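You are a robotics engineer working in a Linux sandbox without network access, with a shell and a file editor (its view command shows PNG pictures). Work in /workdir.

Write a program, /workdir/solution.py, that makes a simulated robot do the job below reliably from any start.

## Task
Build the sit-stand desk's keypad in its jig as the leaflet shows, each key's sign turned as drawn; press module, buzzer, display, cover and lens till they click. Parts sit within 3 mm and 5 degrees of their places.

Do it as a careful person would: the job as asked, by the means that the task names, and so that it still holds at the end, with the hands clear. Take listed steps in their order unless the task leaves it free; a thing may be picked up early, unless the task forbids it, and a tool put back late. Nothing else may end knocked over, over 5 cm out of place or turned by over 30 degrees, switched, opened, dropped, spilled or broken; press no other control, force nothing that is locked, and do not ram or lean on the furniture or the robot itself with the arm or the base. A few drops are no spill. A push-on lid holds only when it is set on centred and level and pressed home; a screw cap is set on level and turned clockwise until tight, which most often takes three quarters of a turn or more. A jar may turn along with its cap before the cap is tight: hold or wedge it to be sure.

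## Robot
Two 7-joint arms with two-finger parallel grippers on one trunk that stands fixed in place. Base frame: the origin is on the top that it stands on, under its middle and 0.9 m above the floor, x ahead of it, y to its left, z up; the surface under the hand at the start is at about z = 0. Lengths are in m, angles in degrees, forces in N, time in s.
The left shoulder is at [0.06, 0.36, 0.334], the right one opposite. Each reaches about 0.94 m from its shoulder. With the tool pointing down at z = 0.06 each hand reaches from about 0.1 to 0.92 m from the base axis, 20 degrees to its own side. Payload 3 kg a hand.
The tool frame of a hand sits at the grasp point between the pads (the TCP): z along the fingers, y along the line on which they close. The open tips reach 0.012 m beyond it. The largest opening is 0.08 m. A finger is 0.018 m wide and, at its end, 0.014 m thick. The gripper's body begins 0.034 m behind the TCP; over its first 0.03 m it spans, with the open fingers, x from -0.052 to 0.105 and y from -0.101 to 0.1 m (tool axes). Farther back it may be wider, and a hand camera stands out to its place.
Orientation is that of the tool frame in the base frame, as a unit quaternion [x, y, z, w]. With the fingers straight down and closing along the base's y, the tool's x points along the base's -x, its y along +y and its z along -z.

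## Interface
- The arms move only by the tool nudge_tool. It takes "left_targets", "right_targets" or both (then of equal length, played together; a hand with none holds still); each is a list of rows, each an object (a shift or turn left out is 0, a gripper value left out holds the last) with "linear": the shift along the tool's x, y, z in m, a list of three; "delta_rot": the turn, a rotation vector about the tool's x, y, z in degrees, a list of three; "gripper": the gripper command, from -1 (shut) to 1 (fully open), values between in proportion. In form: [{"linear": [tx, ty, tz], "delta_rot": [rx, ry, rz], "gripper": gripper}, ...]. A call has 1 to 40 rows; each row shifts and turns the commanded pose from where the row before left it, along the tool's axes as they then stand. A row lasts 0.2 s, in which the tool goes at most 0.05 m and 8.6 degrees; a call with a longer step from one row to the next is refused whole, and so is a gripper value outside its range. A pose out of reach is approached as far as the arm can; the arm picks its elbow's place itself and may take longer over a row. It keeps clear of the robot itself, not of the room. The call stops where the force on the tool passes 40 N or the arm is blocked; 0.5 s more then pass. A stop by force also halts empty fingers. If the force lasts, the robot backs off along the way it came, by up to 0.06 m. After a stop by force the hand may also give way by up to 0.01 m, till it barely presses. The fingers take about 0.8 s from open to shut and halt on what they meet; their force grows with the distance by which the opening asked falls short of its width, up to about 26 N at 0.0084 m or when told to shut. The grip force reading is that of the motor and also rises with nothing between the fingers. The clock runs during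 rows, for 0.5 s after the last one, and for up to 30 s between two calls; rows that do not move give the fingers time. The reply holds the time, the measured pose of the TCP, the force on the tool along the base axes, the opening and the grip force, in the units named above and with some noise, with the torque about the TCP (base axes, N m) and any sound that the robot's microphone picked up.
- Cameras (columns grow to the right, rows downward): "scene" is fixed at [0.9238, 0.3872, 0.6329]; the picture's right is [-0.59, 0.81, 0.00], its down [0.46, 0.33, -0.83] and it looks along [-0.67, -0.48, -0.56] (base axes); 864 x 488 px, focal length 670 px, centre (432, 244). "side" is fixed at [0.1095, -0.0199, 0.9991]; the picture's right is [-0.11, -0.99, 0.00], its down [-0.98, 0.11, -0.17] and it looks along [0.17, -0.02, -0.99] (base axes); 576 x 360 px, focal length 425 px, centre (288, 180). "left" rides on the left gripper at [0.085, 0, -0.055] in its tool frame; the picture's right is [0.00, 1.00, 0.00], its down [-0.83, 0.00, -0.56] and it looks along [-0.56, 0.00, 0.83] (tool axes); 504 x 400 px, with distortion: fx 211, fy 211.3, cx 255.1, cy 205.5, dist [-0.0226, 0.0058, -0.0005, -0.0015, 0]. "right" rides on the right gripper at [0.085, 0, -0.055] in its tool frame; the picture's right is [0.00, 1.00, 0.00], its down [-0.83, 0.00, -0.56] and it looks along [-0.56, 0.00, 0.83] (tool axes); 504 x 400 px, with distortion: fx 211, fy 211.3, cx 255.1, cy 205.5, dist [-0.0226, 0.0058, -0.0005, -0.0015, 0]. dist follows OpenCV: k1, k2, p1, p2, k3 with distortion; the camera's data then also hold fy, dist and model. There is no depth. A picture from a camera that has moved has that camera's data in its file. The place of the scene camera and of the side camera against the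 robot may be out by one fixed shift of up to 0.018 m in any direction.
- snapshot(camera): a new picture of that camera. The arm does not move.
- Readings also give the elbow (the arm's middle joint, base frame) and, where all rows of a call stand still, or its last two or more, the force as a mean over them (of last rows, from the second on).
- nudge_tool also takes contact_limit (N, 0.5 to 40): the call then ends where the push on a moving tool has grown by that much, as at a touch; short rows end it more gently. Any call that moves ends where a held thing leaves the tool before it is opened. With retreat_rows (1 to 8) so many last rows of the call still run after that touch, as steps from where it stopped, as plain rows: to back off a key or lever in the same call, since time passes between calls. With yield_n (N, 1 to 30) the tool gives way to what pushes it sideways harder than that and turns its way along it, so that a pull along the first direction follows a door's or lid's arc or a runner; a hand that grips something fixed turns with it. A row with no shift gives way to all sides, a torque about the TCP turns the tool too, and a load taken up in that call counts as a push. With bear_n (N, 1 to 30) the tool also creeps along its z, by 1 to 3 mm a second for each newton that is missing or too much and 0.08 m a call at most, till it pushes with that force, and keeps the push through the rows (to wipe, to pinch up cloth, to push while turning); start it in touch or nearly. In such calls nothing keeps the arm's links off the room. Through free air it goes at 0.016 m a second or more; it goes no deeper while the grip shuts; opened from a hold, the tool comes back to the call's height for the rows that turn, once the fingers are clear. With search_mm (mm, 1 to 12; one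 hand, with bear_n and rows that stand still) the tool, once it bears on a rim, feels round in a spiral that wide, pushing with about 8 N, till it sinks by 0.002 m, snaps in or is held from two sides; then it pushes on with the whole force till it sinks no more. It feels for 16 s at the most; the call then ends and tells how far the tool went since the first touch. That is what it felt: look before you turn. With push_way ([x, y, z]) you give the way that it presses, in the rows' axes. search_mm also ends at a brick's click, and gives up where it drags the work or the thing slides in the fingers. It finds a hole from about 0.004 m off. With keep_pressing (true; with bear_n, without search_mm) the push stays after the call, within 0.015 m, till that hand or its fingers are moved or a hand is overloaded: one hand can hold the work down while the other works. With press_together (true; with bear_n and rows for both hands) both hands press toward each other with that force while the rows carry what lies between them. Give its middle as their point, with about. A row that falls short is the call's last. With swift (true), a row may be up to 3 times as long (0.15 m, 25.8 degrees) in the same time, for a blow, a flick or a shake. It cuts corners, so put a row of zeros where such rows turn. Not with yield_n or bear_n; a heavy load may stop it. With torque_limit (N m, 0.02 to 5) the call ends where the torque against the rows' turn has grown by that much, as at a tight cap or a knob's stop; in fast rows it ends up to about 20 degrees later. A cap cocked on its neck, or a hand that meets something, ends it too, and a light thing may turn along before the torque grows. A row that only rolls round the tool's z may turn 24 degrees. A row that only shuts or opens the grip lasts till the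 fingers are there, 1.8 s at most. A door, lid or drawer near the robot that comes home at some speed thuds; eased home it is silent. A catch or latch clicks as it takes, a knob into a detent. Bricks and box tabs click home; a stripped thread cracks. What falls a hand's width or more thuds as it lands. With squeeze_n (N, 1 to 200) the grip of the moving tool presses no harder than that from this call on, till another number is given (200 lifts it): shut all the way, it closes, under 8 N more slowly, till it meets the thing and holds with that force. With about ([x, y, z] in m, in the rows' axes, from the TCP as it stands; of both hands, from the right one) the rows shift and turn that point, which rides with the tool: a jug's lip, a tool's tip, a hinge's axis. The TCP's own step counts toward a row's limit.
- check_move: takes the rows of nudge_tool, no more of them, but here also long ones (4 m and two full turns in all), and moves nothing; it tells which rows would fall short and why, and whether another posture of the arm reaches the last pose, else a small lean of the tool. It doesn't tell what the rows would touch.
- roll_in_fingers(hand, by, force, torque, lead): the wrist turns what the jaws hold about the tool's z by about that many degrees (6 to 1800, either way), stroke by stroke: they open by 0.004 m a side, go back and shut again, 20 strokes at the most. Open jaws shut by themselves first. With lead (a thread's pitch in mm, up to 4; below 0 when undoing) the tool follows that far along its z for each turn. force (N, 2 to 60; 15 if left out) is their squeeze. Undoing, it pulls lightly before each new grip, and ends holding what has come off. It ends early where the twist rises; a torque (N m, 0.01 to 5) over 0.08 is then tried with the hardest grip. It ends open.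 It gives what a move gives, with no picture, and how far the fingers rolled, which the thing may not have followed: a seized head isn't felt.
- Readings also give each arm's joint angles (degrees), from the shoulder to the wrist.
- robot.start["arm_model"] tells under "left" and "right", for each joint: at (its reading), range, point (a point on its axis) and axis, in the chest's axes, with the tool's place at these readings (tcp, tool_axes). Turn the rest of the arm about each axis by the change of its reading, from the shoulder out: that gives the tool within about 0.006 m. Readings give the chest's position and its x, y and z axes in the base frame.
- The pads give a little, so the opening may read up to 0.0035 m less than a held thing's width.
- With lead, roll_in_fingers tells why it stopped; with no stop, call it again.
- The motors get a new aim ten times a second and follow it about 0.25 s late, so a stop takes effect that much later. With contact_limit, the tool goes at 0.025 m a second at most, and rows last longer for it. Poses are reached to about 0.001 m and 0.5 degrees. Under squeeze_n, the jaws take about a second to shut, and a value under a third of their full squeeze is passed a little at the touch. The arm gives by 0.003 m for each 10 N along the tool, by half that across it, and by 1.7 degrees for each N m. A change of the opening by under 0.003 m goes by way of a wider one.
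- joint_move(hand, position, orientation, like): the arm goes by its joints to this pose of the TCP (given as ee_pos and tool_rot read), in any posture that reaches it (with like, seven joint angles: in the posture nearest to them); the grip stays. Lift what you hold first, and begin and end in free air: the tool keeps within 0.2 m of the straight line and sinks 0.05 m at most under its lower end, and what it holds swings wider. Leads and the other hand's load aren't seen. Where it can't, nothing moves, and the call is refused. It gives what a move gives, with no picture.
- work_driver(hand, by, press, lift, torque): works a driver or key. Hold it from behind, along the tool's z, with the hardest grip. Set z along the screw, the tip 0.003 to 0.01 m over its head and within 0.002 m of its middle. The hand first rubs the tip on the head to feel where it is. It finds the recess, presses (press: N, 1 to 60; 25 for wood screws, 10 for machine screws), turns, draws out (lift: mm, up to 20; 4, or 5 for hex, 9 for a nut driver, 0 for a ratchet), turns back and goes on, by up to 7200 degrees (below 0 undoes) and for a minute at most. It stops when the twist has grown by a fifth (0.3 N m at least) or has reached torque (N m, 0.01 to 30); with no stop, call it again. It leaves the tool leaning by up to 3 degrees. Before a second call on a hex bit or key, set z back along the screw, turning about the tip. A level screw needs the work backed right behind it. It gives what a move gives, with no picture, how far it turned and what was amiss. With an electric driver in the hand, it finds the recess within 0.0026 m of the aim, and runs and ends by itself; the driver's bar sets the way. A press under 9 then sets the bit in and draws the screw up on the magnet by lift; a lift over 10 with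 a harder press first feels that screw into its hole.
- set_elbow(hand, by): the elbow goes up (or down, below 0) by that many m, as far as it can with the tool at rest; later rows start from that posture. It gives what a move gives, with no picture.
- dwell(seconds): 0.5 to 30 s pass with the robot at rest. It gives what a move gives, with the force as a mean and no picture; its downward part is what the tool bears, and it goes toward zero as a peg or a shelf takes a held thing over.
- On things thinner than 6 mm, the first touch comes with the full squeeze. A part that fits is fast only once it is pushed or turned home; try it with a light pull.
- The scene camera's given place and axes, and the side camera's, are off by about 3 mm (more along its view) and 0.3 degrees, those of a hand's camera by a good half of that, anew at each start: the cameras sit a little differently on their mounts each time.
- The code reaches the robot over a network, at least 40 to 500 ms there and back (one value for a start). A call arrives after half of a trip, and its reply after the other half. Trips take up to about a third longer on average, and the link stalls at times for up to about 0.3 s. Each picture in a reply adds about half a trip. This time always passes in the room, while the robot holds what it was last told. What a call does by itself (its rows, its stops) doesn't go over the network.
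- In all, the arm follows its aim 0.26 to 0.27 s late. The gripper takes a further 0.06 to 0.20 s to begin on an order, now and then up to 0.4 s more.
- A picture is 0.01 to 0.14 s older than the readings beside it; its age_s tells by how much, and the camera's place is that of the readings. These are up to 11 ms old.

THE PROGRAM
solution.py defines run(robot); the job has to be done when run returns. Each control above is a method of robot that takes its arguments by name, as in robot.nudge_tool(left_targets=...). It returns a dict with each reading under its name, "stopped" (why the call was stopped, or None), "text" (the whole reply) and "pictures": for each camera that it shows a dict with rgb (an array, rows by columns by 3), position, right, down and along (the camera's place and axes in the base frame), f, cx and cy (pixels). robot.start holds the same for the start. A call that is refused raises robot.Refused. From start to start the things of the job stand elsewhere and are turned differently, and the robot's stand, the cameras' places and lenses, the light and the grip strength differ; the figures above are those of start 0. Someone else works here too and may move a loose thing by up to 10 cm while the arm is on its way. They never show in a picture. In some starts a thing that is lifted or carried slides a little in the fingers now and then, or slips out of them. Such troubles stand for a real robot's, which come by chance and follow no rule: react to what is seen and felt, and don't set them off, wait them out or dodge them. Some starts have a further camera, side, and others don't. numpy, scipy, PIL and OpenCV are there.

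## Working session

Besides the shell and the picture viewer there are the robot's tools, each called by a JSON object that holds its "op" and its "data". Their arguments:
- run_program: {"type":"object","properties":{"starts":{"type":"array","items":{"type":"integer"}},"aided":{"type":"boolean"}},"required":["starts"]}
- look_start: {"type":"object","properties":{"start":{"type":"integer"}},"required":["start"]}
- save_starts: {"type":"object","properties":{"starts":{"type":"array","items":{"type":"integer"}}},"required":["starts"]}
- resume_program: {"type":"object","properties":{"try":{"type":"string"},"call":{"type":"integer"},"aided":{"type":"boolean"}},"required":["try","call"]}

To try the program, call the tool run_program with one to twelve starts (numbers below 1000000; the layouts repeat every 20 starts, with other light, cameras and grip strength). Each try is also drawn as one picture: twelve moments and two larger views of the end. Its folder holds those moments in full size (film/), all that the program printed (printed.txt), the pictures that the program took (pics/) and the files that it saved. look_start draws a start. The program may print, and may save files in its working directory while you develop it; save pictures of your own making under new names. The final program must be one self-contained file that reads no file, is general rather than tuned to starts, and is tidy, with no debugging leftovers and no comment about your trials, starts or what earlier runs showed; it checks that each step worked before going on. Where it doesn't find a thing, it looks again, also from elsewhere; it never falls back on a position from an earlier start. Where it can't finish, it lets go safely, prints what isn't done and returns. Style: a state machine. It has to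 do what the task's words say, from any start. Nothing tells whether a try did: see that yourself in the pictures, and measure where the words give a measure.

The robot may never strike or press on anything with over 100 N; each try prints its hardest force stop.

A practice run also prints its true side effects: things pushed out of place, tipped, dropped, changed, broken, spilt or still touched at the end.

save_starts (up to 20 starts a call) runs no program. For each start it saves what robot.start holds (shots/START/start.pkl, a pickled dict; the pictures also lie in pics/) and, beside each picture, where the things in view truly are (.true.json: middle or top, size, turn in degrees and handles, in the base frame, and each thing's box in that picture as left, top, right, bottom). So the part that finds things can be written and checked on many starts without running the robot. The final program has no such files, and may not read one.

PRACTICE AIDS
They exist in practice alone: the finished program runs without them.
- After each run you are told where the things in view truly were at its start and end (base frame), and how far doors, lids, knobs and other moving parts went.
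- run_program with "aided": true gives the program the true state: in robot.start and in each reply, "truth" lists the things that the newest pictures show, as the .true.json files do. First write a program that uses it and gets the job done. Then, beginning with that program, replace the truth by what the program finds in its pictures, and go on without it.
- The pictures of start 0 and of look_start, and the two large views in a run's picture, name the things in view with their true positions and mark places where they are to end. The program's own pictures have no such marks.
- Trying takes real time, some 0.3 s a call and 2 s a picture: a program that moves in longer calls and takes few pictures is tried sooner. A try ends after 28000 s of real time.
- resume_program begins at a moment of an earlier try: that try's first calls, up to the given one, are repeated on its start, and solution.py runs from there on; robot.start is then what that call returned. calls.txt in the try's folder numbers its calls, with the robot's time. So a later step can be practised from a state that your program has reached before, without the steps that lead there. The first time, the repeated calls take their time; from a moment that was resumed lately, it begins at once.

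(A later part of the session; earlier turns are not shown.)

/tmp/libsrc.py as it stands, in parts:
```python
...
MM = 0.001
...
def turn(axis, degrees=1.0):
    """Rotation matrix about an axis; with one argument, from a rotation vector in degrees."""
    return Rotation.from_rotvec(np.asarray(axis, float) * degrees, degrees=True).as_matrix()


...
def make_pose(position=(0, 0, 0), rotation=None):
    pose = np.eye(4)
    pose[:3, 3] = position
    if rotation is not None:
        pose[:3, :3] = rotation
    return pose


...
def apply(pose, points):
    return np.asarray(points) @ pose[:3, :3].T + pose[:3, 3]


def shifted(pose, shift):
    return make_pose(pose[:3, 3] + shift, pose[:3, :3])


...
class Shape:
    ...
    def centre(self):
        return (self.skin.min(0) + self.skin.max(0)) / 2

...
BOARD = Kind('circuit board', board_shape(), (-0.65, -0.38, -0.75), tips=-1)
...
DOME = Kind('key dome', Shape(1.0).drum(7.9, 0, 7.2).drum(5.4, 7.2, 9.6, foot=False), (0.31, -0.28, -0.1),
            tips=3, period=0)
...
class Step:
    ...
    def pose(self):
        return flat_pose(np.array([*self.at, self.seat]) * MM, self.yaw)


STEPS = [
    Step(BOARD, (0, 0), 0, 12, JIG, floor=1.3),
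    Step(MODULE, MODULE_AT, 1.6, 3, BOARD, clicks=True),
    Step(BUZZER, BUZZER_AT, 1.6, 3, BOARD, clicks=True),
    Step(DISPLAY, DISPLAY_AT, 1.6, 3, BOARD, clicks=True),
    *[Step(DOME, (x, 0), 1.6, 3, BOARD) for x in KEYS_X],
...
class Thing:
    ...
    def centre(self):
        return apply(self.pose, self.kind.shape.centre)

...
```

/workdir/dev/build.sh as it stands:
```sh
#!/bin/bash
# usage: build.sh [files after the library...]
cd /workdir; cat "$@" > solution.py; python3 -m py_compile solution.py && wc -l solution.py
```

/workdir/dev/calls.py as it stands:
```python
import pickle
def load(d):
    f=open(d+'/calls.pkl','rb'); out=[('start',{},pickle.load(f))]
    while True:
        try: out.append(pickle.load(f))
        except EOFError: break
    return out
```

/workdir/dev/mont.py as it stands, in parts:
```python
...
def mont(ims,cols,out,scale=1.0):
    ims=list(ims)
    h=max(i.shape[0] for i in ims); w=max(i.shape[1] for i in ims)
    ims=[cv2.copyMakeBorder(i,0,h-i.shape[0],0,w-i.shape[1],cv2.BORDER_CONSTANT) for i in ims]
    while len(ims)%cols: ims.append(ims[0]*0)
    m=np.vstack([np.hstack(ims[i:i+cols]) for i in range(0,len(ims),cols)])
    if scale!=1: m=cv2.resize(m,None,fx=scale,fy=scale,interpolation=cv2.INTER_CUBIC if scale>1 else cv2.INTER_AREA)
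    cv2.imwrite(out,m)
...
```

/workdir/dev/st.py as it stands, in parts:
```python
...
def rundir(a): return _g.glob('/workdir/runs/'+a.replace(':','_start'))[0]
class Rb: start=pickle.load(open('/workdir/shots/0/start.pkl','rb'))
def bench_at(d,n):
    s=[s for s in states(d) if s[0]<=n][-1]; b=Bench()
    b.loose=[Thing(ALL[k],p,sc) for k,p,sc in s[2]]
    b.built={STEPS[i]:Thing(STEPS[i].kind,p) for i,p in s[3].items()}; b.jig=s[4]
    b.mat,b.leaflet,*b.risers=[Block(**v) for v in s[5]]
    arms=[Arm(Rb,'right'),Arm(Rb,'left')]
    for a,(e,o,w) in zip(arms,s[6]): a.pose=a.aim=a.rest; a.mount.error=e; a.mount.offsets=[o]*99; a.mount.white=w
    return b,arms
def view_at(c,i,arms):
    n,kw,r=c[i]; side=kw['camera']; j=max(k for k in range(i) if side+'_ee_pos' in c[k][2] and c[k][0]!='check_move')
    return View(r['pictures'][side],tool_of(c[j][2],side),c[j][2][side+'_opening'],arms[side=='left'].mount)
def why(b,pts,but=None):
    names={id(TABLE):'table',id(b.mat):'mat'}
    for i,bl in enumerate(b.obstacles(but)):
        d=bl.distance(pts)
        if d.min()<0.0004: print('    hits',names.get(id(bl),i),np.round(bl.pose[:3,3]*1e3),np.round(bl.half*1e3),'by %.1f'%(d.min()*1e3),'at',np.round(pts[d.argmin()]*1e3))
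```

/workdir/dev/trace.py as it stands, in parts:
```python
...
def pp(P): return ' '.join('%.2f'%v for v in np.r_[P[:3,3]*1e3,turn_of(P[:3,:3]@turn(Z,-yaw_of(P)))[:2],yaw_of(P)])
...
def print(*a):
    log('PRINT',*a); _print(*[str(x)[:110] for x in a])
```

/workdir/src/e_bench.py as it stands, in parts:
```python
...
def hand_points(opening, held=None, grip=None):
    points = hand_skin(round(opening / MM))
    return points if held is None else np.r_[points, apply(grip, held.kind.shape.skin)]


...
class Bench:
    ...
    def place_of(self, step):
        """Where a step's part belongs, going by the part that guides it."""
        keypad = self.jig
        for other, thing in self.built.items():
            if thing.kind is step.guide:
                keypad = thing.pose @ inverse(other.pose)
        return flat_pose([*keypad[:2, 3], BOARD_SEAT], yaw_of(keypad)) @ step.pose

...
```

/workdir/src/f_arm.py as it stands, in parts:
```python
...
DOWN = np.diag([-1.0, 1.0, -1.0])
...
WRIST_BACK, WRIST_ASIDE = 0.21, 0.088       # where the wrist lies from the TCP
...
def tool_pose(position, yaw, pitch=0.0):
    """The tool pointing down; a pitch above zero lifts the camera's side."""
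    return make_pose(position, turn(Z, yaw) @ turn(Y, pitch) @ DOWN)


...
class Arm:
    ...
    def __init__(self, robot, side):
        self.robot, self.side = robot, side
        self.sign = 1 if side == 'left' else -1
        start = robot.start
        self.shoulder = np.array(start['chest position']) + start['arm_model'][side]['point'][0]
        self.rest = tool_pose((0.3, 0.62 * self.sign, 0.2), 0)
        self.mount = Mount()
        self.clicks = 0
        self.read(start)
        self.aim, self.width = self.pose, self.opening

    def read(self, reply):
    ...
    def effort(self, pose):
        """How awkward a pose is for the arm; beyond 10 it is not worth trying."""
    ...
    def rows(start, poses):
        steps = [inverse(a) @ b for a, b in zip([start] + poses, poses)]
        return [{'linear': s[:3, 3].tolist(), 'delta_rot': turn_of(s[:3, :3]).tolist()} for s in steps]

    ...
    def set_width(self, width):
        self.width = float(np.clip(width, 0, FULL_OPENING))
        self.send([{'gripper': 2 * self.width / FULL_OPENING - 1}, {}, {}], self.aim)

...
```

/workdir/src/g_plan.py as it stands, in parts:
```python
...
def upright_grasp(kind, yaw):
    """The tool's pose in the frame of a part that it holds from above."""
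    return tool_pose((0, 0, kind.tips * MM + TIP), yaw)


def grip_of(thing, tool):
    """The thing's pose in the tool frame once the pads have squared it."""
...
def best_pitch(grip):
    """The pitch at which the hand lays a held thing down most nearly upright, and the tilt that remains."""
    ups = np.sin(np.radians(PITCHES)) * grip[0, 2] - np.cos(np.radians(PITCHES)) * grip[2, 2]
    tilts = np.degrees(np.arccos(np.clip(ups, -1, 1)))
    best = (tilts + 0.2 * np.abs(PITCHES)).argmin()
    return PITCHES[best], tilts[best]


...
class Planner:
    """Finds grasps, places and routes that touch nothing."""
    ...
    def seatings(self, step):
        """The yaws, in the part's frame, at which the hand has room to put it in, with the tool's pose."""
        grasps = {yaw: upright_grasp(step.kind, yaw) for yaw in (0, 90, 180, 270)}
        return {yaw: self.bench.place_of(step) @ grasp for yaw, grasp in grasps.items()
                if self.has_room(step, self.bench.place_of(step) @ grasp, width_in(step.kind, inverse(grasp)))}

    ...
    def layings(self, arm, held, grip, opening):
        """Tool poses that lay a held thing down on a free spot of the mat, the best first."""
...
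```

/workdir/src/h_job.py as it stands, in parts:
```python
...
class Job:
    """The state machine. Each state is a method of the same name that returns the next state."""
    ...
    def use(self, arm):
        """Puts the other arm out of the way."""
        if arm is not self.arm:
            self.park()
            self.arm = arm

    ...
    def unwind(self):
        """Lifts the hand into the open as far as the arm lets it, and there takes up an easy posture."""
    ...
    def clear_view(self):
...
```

```bash
cd /workdir && cat > /tmp/q.py <<'EOF'
exec(open('/workdir/dev/st.py').read())
for a in ('020:36','020:38'):
    b,arms=bench_at(rundir(a),130); pl=Planner(b,arms); st=STEPS[0]
    print(a,pp(b.jig)); 
    for t in b.loose: print('   ',t.kind.name,pp(t.pose)) if np.linalg.norm(t.centre[:2]-b.jig[:2,3])<0.13 else 0
    print(list(pl.seatings(st)))
    for yaw in (0,180):
        tool=b.place_of(st)@upright_grasp(BOARD,yaw); why(b,apply(shifted(tool,3.3*MM*Z),hand_points(0.056))); print([a.effort(tool) for a in arms])
    t=[t for t in b.loose if t.kind is BOARD][0]
    for yaw in (0,180):
        tool=t.pose@upright_grasp(BOARD,yaw); why(b,apply(tool,hand_points(0.057)),t); print([a.effort(tool) for a in arms])
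b,arms=bench_at(rundir('020:22'),450); pl=Planner(b,arms)
t=[t for t in b.loose if t.kind is DOME][0]; b.loose.remove(t)
g=tool_pose((0.4497,0.3116,0.0167),15.44,-18.1); grip=grip_of(t,g); print(best_pitch(grip))
for i,tool in enumerate(pl.layings(arms[1],t,grip,0.016)):
    if i<40: print(pp(tool@make_pose(rotation=DOWN)),'%.1f'%arms[1].effort(tool))
EOF
python3 /tmp/q.py
```

```text
020:36 200.46 0.14 16.00 0.00 0.00 -90.13
    key frame 290.07 -47.85 9.12 0.00 0.00 113.91
[]
    hits 8 [ 48.   0. 115.] [52. 30. 18.] by -4.6 at [ 95. -18. 126.]
    hits 16 [290. -48.  14.] [68. 24.  6.] by -1.2 at [242.   5.  18.]
[np.float64(1.2073434844670488), np.float64(0.03260414349608228)]
    hits 8 [ 48.   0. 115.] [52. 30. 18.] by -4.6 at [ 95. -18. 126.]
    hits 16 [290. -48.  14.] [68. 24.  6.] by -1.2 at [242.   5.  18.]
[np.float64(0.03232016939703155), np.float64(1.2157982610653248)]
[np.float64(1.810181490858867), np.float64(0.026454333430361864)]
[np.float64(0.24898092914562317), np.float64(1.6707132842268322)]
020:38 250.13 49.72 16.00 0.00 0.00 -90.06
    key frame 340.26 84.40 9.09 -0.00 0.00 89.85
[0, 180]
[np.float64(1.291105784927595), np.float64(0.0643241138293999)]
[np.float64(0.0018553528240791094), np.float64(1.5849539452621073)]
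    hits 28 [381. 188.  13.] [9. 9. 5.] by -1.4 at [388. 186.  16.]
    hits 29 [381. 188.  18.] [6. 6. 2.] by -0.0 at [388. 189.  16.]
[np.float64(2.150453901848521), np.float64(0.01038093743021726)]
    hits 28 [381. 188.  13.] [9. 9. 5.] by -1.4 at [388. 186.  16.]
    hits 29 [381. 188.  18.] [6. 6. 2.] by -0.0 at [388. 189.  16.]
[np.float64(0.5291402031028855), np.float64(1.3185851993262145)]
(np.int64(50), np.float64(107.15417771794208))
```

```bash
cd /workdir && sed -n 50,110p runs/020_start33/log.txt | cut -c1-210; echo; sed -n 42,66p runs/020_start37/log.txt | cut -c1-200; echo;  sed -n 86,125p runs/020_start32/log.txt | cut -c1-200
```

```text
NEXT_STEP #156 t=165.6 cpu=33 right circuit board
CHOOSE_GRASP #156 t=165.6 cpu=33 right radio module
   [157 check] right hand would fall short: row 14, 15 (row 14: the arm would meet the robot's body; short by 0.009 m and 6.0 degrees; no clear p
   [158 check] right hand would fall short: row 24, 25 (row 24: the arm would meet the robot's body; short by 0.007 m and 0.0 degrees; no clear p
   [159 check] right hand would fall short: row 13, 14, 15 (row 13: the arm would meet the robot's body; short by 0.009 m and 6.0 degrees; no cle
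   [160 check] right hand would fall short: row 24, 25 (row 24: the arm would meet the robot's body; short by 0.014 m and 0.0 degrees; no clear p
   [163 check] left hand would fall short: row 5, 6, 7, 8, 9, 10, 11, 13, 14, 15, 16, 17 (row 5: joint 4 at its end (1 is at the shoulder); short
   [164 check] left hand would fall short: row 35 (row 35: the arm would meet the robot's body; short by 0.028 m and 0.0 degrees; no clear postur
   [165 check] right hand would fall short: row 17, 18, 19, 20, 21, 22, 23, 24 (row 17: the arm would meet the robot's body; short by 0.019 m and
   [166 check] right hand would fall short: row 40 (row 40: the arm would meet the robot's body; short by 0.019 m and 0.0 degrees; no clear postu
RECONSIDER #166 t=174.8 cpu=34 right radio module
PRINT radio module: there is no way to take it
   unwound right 299.30 -620.60 199.20 -0.11 -0.34 0.34 [6.0, -36.0, -60.0, 160.0, -43.0, 48.0, -17.0] -> 379.70 -199.80 300.00 0.23 -0.34 0.23 [14.0, -33.0, 13.0, 155.0, 8.0, 57.0, 20.0]
SEARCH #170 t=181.4 cpu=34 right radio module
   found radio module 156.11 299.39 9.00 -0.00 -0.00 34.48 0.66
CHOOSE_GRASP #178 t=188.1 cpu=35 right radio module
   [179 check] right hand would fall short: row 6, 7, 8, 9, 10, 11, 12, 13, 14, 15, 16, 17, 18, 19, 20, 21, 22 (row 6: the arm would meet the rob
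   [180 check] right hand would fall short: row 32, 33 (row 32: the arm would meet the robot's body; short by 0.006 m and 0.0 degrees; no clear p
   [181 check] right hand would fall short: row 6, 7, 8, 9, 10, 11, 12, 13, 14, 15, 16, 17, 18, 19, 20, 21, 22 (row 6: the arm would meet the rob
   [182 check] right hand would fall short: row 32, 33 (row 32: the arm would meet the robot's body; short by 0.012 m and 0.0 degrees; no clear p
   [185 check] left hand would fall short: row 5, 6, 7, 8, 9, 10, 11, 13, 14, 15, 16, 17 (row 5: joint 4 at its end (1 is at the shoulder); short
   [186 check] left hand would fall short: row 35 (row 35: the arm would meet the robot's body; short by 0.028 m and 0.0 degrees; no clear postur
   [187 check] right hand would fall short: row 17, 18, 19, 20, 21, 22, 23, 24 (row 17: the arm would meet the robot's body; short by 0.019 m and
   [188 check] right hand would fall short: row 40 (row 40: the arm would meet the robot's body; short by 0.021 m and 0.0 degrees; no clear postu
RECONSIDER #188 t=199.2 cpu=36 right radio module
PRINT radio module: there is no way to take it
   unwound right 297.90 -620.20 202.40 -0.34 0.46 -0.34 [-34.0, -22.0, -15.0, 163.0, -10.0, 39.0, -40.0] -> 380.00 -199.80 300.40 -0.00 0.11 0.23 [13.0, -33.0, 13.0, 155.0, 8.0, 58.0, 20.0]
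SEARCH #192 t=205.6 cpu=36 right radio module
   found radio module 156.11 299.25 8.88 -0.00 -0.00 33.13 0.63
CHOOSE_GRASP #200 t=212.2 cpu=38 right radio module
   [201 check] right hand would fall short: row 6, 7, 8, 9, 10, 11, 12, 13, 14, 15, 16, 17, 18, 19, 20, 21, 22 (row 6: the arm would meet the rob
   [202 check] right hand would fall short: row 32, 33 (row 32: the arm would meet the robot's body; short by 0.004 m and 0.0 degrees; no clear p
   [203 check] right hand would fall short: row 6, 7, 8, 9, 10, 11, 12, 13, 14, 15, 16, 17, 18, 19, 20, 21, 22 (row 6: the arm would meet the rob
   [204 check] right hand would fall short: row 32, 33 (row 32: the arm would meet the robot's body; short by 0.011 m and 0.0 degrees; no clear p
   [207 check] left hand would fall short: row 5, 6, 7, 8, 9, 10, 11, 13, 14, 15, 16, 17 (row 5: joint 4 at its end (1 is at the shoulder); short
   [208 check] left hand would fall short: row 35 (row 35: the arm would meet the robot's body; short by 0.028 m and 0.0 degrees; no clear postur
   [209 check] right hand would fall short: row 16, 17, 18, 19, 20, 21, 22, 23 (row 16: the arm would meet the robot's body; short by 0.007 m and
   plan right radio module shift cost 14.4 open 80 grasp 182.30 302.00 24.62 42.47 11.49 -74.87
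INSPECT #210 t=223.0 cpu=39 right radio module
   [212 check] right hand would fall short: row 18, 19, 20, 21, 22, 23 (row 18: joint 1 at its end (1 is at the shoulder); short by 0.013 m and 4
   [214 check] right hand would fall short: row 18, 19, 20, 21, 22, 23, 24 (row 18: the arm would meet the robot's body; short by 0.013 m and 4.0
   measure radio module 156.24 298.83 8.92 -0.00 -0.00 33.72 0.65 moved 0.4 2
CHOOSE_GRASP #221 t=240.6 cpu=39 right radio module
   [222 check] right hand would fall short: row 2 (row 2: the arm would meet the robot's body; short by 0.028 m and 0.0 degrees; no clear posture
   [223 check] right hand would fall short: row 12 (row 12: the arm would meet the robot's body; short by 0.029 m and 0.0 degrees; no clear postu
   [225 nudge] stopped in row 19 (right hand): the arm was blocked (arm near the robot's body); the commanded pose is now the measured one
PRINT radio module: stopped in row 19 (right hand): the arm was blocked (arm near the robot's body); the commanded pose is now the measured one
RECOVER #225 t=247.1 cpu=40 right radio module
CHOOSE_GRASP #226 t=247.9 cpu=40 right radio module
   [227 check] right hand would fall short: row 2, 3 (row 2: joint 4 at its end (1 is at the shoulder); short by 0.018 m and 6.0 degrees; another
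   [230 check] left hand would fall short: row 5, 6, 7, 8, 9, 10, 11, 12, 13, 14, 15, 16 (row 5: joint 2, 4 at its end (1 is at the shoulder); sh
   [231 check] left hand would fall short: row 34 (row 34: the arm would meet the robot's body; short by 0.031 m and 0.0 degrees; no clear postur
RECONSIDER #231 t=256.5 cpu=41 left radio module
PRINT radio module: there is no way to take it
   unwound left 300.30 620.10 200.60 0.11 0.11 0.23 [-83.0, -26.0, 40.0, 162.0, 25.0, 42.0, -65.0] -> 379.80 199.80 299.80 0.00 0.23 -0.11 [13.0, -33.0, 13.0, 155.0, 8.0, 58.0, 20.0]
SEARCH #235 t=263.8 cpu=41 left radio module
   found radio module 156.28 299.18 8.92 -0.00 -0.00 34.74 0.67
CHOOSE_GRASP #243 t=269.8 cpu=42 left radio module
   [244 check] left hand would fall short: row 4, 5, 6, 7, 8, 9, 10, 11, 12 (row 4: the arm would meet the robot's body; short by 0.014 m and 1.0
   [247 check] right hand would fall short: row 38, 39 (row 38: the arm would meet the robot's body; short by 0.011 m and 1.0 degrees; no clear p
   [248 check] right hand would fall short: row 39, 40 (row 39: the arm would meet the robot's body; short by 0.007 m and 0.0 degrees; no clear p

NEXT_STEP #160 t=168.5 cpu=36 right circuit board
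CHOOSE_GRASP #160 t=168.5 cpu=36 right radio module
RECONSIDER #160 t=168.5 cpu=40 right radio module
PRINT radio module: there is no way to take it
   unwound right 249.60 -19.30 68.50 -24.83 -0.15 89.92 [24.0, 21.0, 38.0, 140.0, -31.0, 51.0, -1.0] -> 380.00 -199.50 299.90 -0.00 0.23 0.11 [13.0, -33.0, 13.0, 155.0, 9.0, 58.0, 20.0]
SEARCH #164 t=179.6 cpu=40 right radio module
   found radio module 485.11 -24.80 0.49 0.00 -0.00 94.26 0.70
CHOOSE_GRASP #172 t=186.0 cpu=42 right radio module
   plan right radio module shift cost 0.9 open 25 grasp 483.46 -24.92 16.98 1.34 -17.95 4.26
INSPECT #173 t=186.0 cpu=42 right radio module
   measure radio module 485.03 -25.04 0.63 -0.00 -0.00 95.22 0.81 moved 0.3 2
CHOOSE_GRASP #181 t=195.5 cpu=42 right radio module
RECONSIDER #181 t=195.5 cpu=47 right radio module
PRINT radio module: there is no way to take it
   unwound right 474.20 -26.30 51.20 1.46 -18.36 4.06 [50.0, 28.0, -15.0, 135.0, -46.0, 4.0, 79.0] -> 379.50 -199.70 299.40 0.00 0.11 0.00 [13.0, -33.0, 13.0, 155.0, 8.0, 58.0, 20.0]
SEARCH #185 t=206.1 cpu=47 right radio module
   found radio module 485.15 -24.68 0.58 0.00 0.00 95.75 0.78
CHOOSE_GRASP #194 t=214.2 cpu=48 right radio module
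RECONSIDER #194 t=214.2 cpu=53 right radio module
PRINT radio module: there is no way to take it
   unwound right 436.00 -37.20 82.80 -33.95 0.16 89.75 [24.0, 31.0, 25.0, 117.0, -37.0, 68.0, -16.0] -> 380.40 -200.10 300.20 0.23 0.11 0.11 [13.0, -33.0, 13.0, 155.0, 9.0, 58.0, 19.0]
SEARCH #198 t=226.0 cpu=53 right radio module
   found radio module 485.03 -24.89 0.66 0.00 0.00 95.25 0.80
CHOOSE_GRASP #206 t=232.4 cpu=54 right radio module
RECONSIDER #206 t=232.4 cpu=59 right radio module

NEXT_STEP #228 t=298.9 cpu=37 left radio module
   unwound left 234.80 8.50 68.90 25.08 0.12 -89.83 [-42.0, -42.0, 115.0, 139.0, 37.0, 55.0, -50.0] -> 379.60 200.10 300.10 0.34 0.11 0.00 [13.0, -33.0, 13.0, 155.0, 8.0, 58.0, 20.0]
CHOOSE_GRASP #232 t=306.6 cpu=37 left buzzer
RECONSIDER #232 t=306.6 cpu=53 left buzzer
PRINT buzzer: there is no way to take it
   unwound left 379.60 200.10 300.10 0.34 0.11 0.00 [13.0, -33.0, 13.0, 155.0, 8.0, 58.0, 20.0] -> 379.70 200.10 300.20 0.34 0.11 -0.11 [13.0, -33.0, 13.0, 155.0, 8.0, 58.0, 20.0]
SEARCH #233 t=324.0 cpu=53 left buzzer
   found buzzer 481.52 -13.44 1.39 -0.97 11.95 0.10 0.74
CHOOSE_GRASP #242 t=331.8 cpu=54 left buzzer
RECONSIDER #242 t=331.8 cpu=72 left buzzer
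PRINT buzzer: there is no way to take it
   unwound left 472.30 -65.40 85.10 -0.47 33.97 0.00 [24.0, 43.0, 19.0, 94.0, 10.0, 71.0, 35.0] -> 380.10 199.90 300.10 -0.11 -0.23 0.11 [13.0, -33.0, 13.0, 155.0, 8.0, 58.0, 20.0]
SEARCH #246 t=357.2 cpu=73 left buzzer
   found buzzer 481.55 -13.32 1.62 0.94 10.50 -0.09 0.76
CHOOSE_GRASP #254 t=363.4 cpu=73 left buzzer
   plan left buzzer shift cost 1.7 open 25 grasp 479.42 -13.58 18.61 0.74 -30.00 179.58
INSPECT #255 t=363.4 cpu=74 left buzzer
   measure buzzer 482.82 -13.30 0.54 0.00 0.00 -0.09 0.68 moved 1.7 2
CHOOSE_GRASP #263 t=378.0 cpu=75 left buzzer
   plan left buzzer shift cost -0.3 open 25 grasp 479.44 -13.30 18.30 -0.05 -30.00 179.91
PICK #264 t=378.0 cpu=75 left buzzer
   feel True  {'limit': 4, 'step': 0.004} 475.80 -13.30 24.70 0.29 -30.13 179.76 [-0.7, -0.2, 0.3]
   settle [0.3, -0.1, 0.7] 0.4
   feel True  {'limit': 4} 479.40 -14.10 19.20 -0.23 -29.66 180.00 [0.4, 0.2, 0.5]
   closed 10.4
   feel True  {'limit': 8, 'step': 0.004} 479.70 -13.30 31.60 -0.26 -29.66 179.88 [0.1, 1.1, 0.2]
LAY_DOWN #272 t=391.0 cpu=75 left buzzer
   feel False   340.70 136.30 27.50 30.08 -0.29 -90.17 [-0.9, -0.8, 0.8]
CHOOSE_GRASP #278 t=401.6 cpu=75 left buzzer
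   plan left buzzer direct cost 0.2 open 25 grasp 340.72 139.74 24.27 0.42 -0.19 -90.14
INSPECT #280 t=401.6 cpu=76 left buzzer
   measure buzzer 340.90 140.21 9.01 0.00 0.00 89.86 0.76 moved 0.4 2
CHOOSE_GRASP #288 t=408.6 cpu=76 left buzzer
   plan left buzzer direct cost -1.4 open 25 grasp 340.90 140.21 24.51 0.00 0.00 -90.14
PICK #289 t=408.6 cpu=77 left buzzer
   feel True  {'limit': 4, 'step': 0.004} 341.40 140.10 31.90 -0.08 0.24 -90.16 [0.0, 0.7, -0.2]
   settle [-0.3, 0.7, -0.0] 0.3
   feel True  {'limit': 4} 340.30 140.70 24.40 0.00 -0.16 -90.00 [-0.2, -1.0, 0.7]
   closed 10.7
   feel True  {'limit': 8, 'step': 0.004} 341.00 141.10 36.40 0.00 -0.16 -90.00 [-0.8, -0.5, -0.5]
```

```bash
cd /workdir && cat > /tmp/q.py <<'EOF'
exec(open('/workdir/dev/st.py').read())
import re
S={}
for a in ('020:33','020:34','020:24'):
    for n,kw,r in load(rundir(a)):
        if n=='check_move':
            S.setdefault(re.sub(r'row [\d, ]+','row ',re.sub(r'-?\d+\.\d+','#',r['text']))[-160:],r['text'])
            keys=list(r)
for v in list(S.values())[:16]: print(re.sub(r'row [\d, ]{8,}','rows ',v)[:600]); print()
print(keys); m=Rb.start['arm_model']['left']
for k,v in m.items(): print(k,v)
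EOF
python3 /tmp/q.py
```

```text
every row is in reach

right hand would fall short: rows (row 20: the arm would meet the other arm; short by 0.005 m and 3.0 degrees; another posture of the arm reaches the last pose)

right hand would fall short: rows (row 20: the arm would meet the other arm; short by 0.005 m and 3.0 degrees; no clear posture reaches the last pose from here; it does with the tool turned by [7.0, -12.0, 6.0] degrees about the base axes)

right hand would fall short: row 14, 15 (row 14: the arm would meet the robot's body; short by 0.009 m and 6.0 degrees; no clear posture reaches the last pose from here; it does with the tool turned by [25.0, 17.0, 0.0] degrees about the base axes)

right hand would fall short: rows (row 13: the arm would meet the robot's body; short by 0.009 m and 6.0 degrees; no clear posture reaches the last pose from here)

left hand would fall short: rows (row 5: joint 4 at its end (1 is at the shoulder); short by 0.02 m and 4.0 degrees; no clear posture reaches the last pose from here; it does with the tool turned by [-6.0, 21.0, 21.0] degrees about the base axes)

right hand would fall short: rows (row 18: joint 1 at its end (1 is at the shoulder); short by 0.013 m and 4.0 degrees; another posture of the arm reaches the last pose)

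right hand would fall short: rows (row 18: the arm would meet the robot's body; short by 0.013 m and 4.0 degrees; another posture of the arm reaches the last pose)

right hand would fall short: row 2, 3 (row 2: joint 4 at its end (1 is at the shoulder); short by 0.018 m and 6.0 degrees; another posture of the arm reaches the last pose)

left hand would fall short: rows (row 4: the arm would meet the robot's body; short by 0.014 m and 1.0 degrees; another posture of the arm reaches the last pose)

left hand would fall short: rows (row 5: joint 4 at its end (1 is at the shoulder); short by 0.019 m and 4.0 degrees; no clear posture reaches the last pose from here)

left hand would fall short: row 35 (row 35: the arm would meet the robot's body; short by 0.032 m and 0.0 degrees; no clear posture reaches the last pose from here)

left hand would fall short: row 21 (row 21: the arm would meet the other arm; short by 0.027 m and 0.0 degrees; another posture of the arm reaches the last pose)

left hand would fall short: rows (row 21: joint 1 at its end (1 is at the shoulder); short by 0.014 m and 2.0 degrees; another posture of the arm reaches the last pose)

['stopped', 'text', 'every row is in reach', 'pictures']
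at [-0.54, -16.09, 1.56, 143.99, 0.55, 52.09, 0.62]
range [[-164.0, 164.0], [-99.0, 99.0], [-164.0, 164.0], [6.0, 174.0], [-164.0, 164.0], [-33.0, 179.0], [-209.0, 119.0]]
point [[0.06, 0.36, 0.0], [0.06, 0.36, 0.0], [-0.0276, 0.3592, 0.3037], [0.0517, 0.3577, 0.3265], [0.4053, 0.3531, 0.1557], [0.4053, 0.3531, 0.1557], [0.4933, 0.3521, 0.0487]]
axis [[0.0, 0.0, -1.0], [-0.0095, 1.0, 0.0], [0.2771, 0.0026, -0.9608], [0.0167, 0.9998, 0.0075], [-0.7889, 0.0085, 0.6145], [0.0108, 0.9999, 0.0], [0.0, 0.0, 1.0]]
slides [False, False, False, False, False, False, False]
tcp [0.4933, 0.3521, -0.0513]
tool_axes [[-1.0, 0.0, 0.0], [0.0, 1.0, 0.0], [0.0, 0.0, -1.0]]
```

```bash
cd /workdir && for s in $(seq 0 19); do echo -n "$s:$(ls shots/$s/pics | grep -c side.png) "; done; echo; cat > /tmp/q.py <<'EOF'
exec(open('/workdir/dev/st.py').read())
ims=[]
for s in (0,1,2,3,13,16):
    im=cv2.imread(f'/workdir/shots/{s}/pics/000_scene.png'); ims.append(lab(im,str(s)))
mont(ims,2,'/tmp/a.png')
EOF
python3 /tmp/q.py
```

```text
0:1 1:1 2:1 3:1 4:1 5:1 6:1 7:1 8:1 9:1 10:1 11:1 12:1 13:1 14:1 15:1 16:1 17:1 18:1 19:1 
```

View /tmp/a.png

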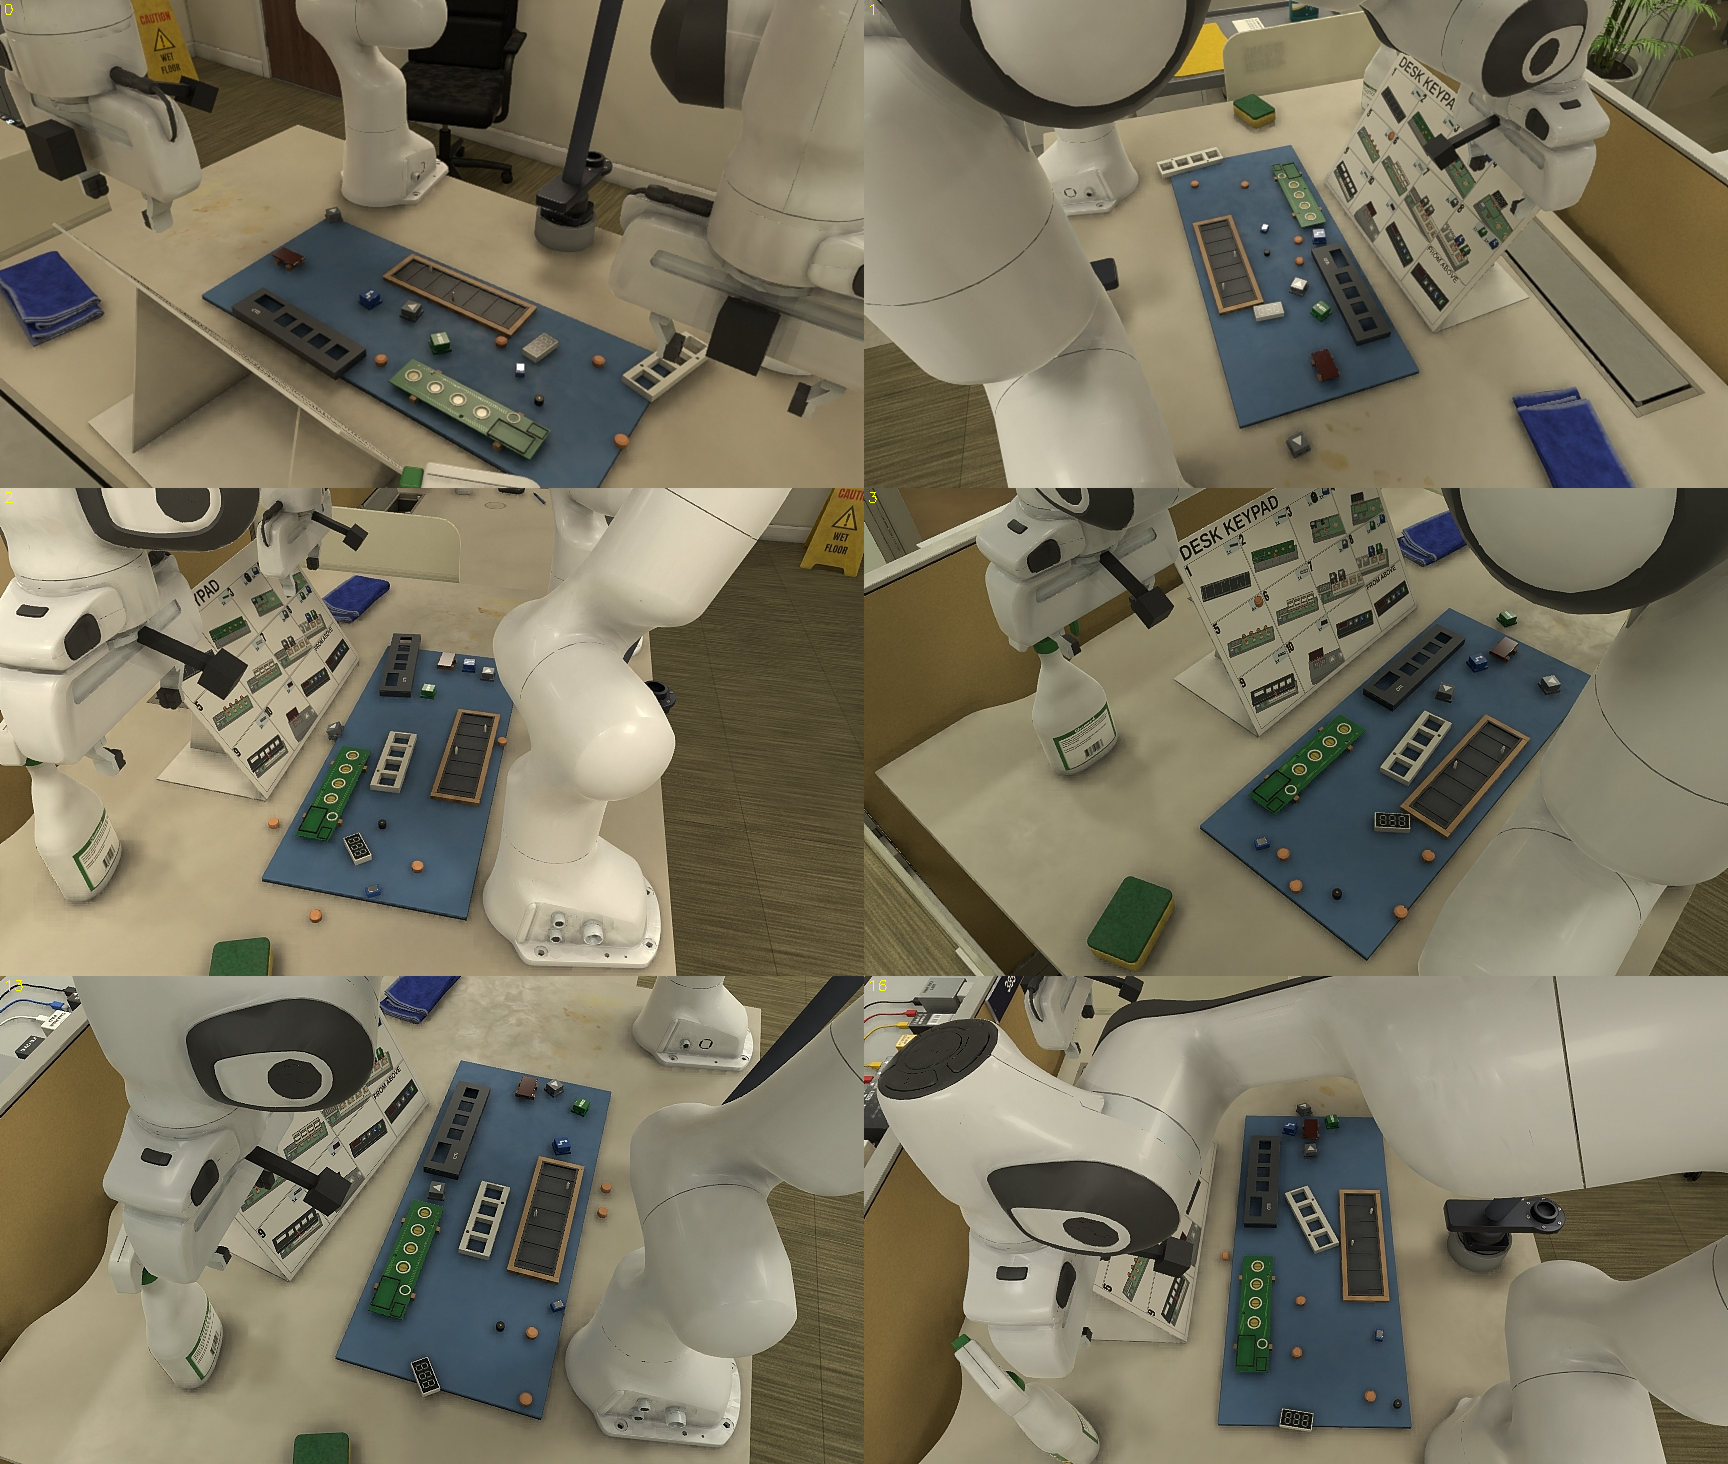

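```bash
cd /workdir && cat > dev/x21.py <<'EOF'

def run(robot):
    import pickle
    rng=np.random.default_rng(int(abs(robot.start['pictures']['scene']['position'][0])*1e5)+int(robot.start['pictures']['scene']['rgb'].sum())%100000)
    job=Job(robot); job.clear_view(); out=[]
    for arm,region,n in ((job.arms[1],'base',450),(job.arms[1],'mast',150),(job.arms[0],'base',350)):
        job.use(arm); job.unwind()
        opening=rng.choice([0.026,0.026,0.04,0.08]); arm.set_width(opening); pts=hand_points(opening); k=0
        while k<n:
            if region=='base':
                r=rng.uniform(0.09,0.2); az=np.radians(rng.uniform(-80,70)); p=(0.06+r*np.cos(az),0.36+r*np.sin(az),rng.uniform(0.02,0.03)+0.03*(rng.random()<0.2))
            else: p=(rng.uniform(0.1,0.22),rng.uniform(-0.15,0.15),0.022)
            lean=rng.uniform(0,55)*(rng.random()<0.85); way=rng.uniform(0,360)
            pose=make_pose(p,turn(turn(Z,way)@X,lean)@turn(Z,rng.uniform(0,360))@DOWN); P=apply(pose,pts)
            if P[:,2].min()<0.002: continue
            if np.hypot(P[:,0]-.06,P[:,1]-.36).min()<0.06 or np.hypot(P[:,0]-.02,P[:,1]).min()<0.025: continue
            reach=apply(pose,-WRIST_BACK*Z)-arm.shoulder
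            if np.linalg.norm(reach)<0.17: continue
            k+=1
            try: r=robot.check_move(**{arm.side+'_targets':arm.rows(arm.aim,[pose])})
            except robot.Refused as e: continue
            out.append((arm.side,region,opening,pose,r['text']))
        pickle.dump(out,open('map.pkl','wb'))
    print(len(out))
EOF
dev/build.sh src/[a-z]_*.py dev/x21.py
```

```text
1958 solution.py
```

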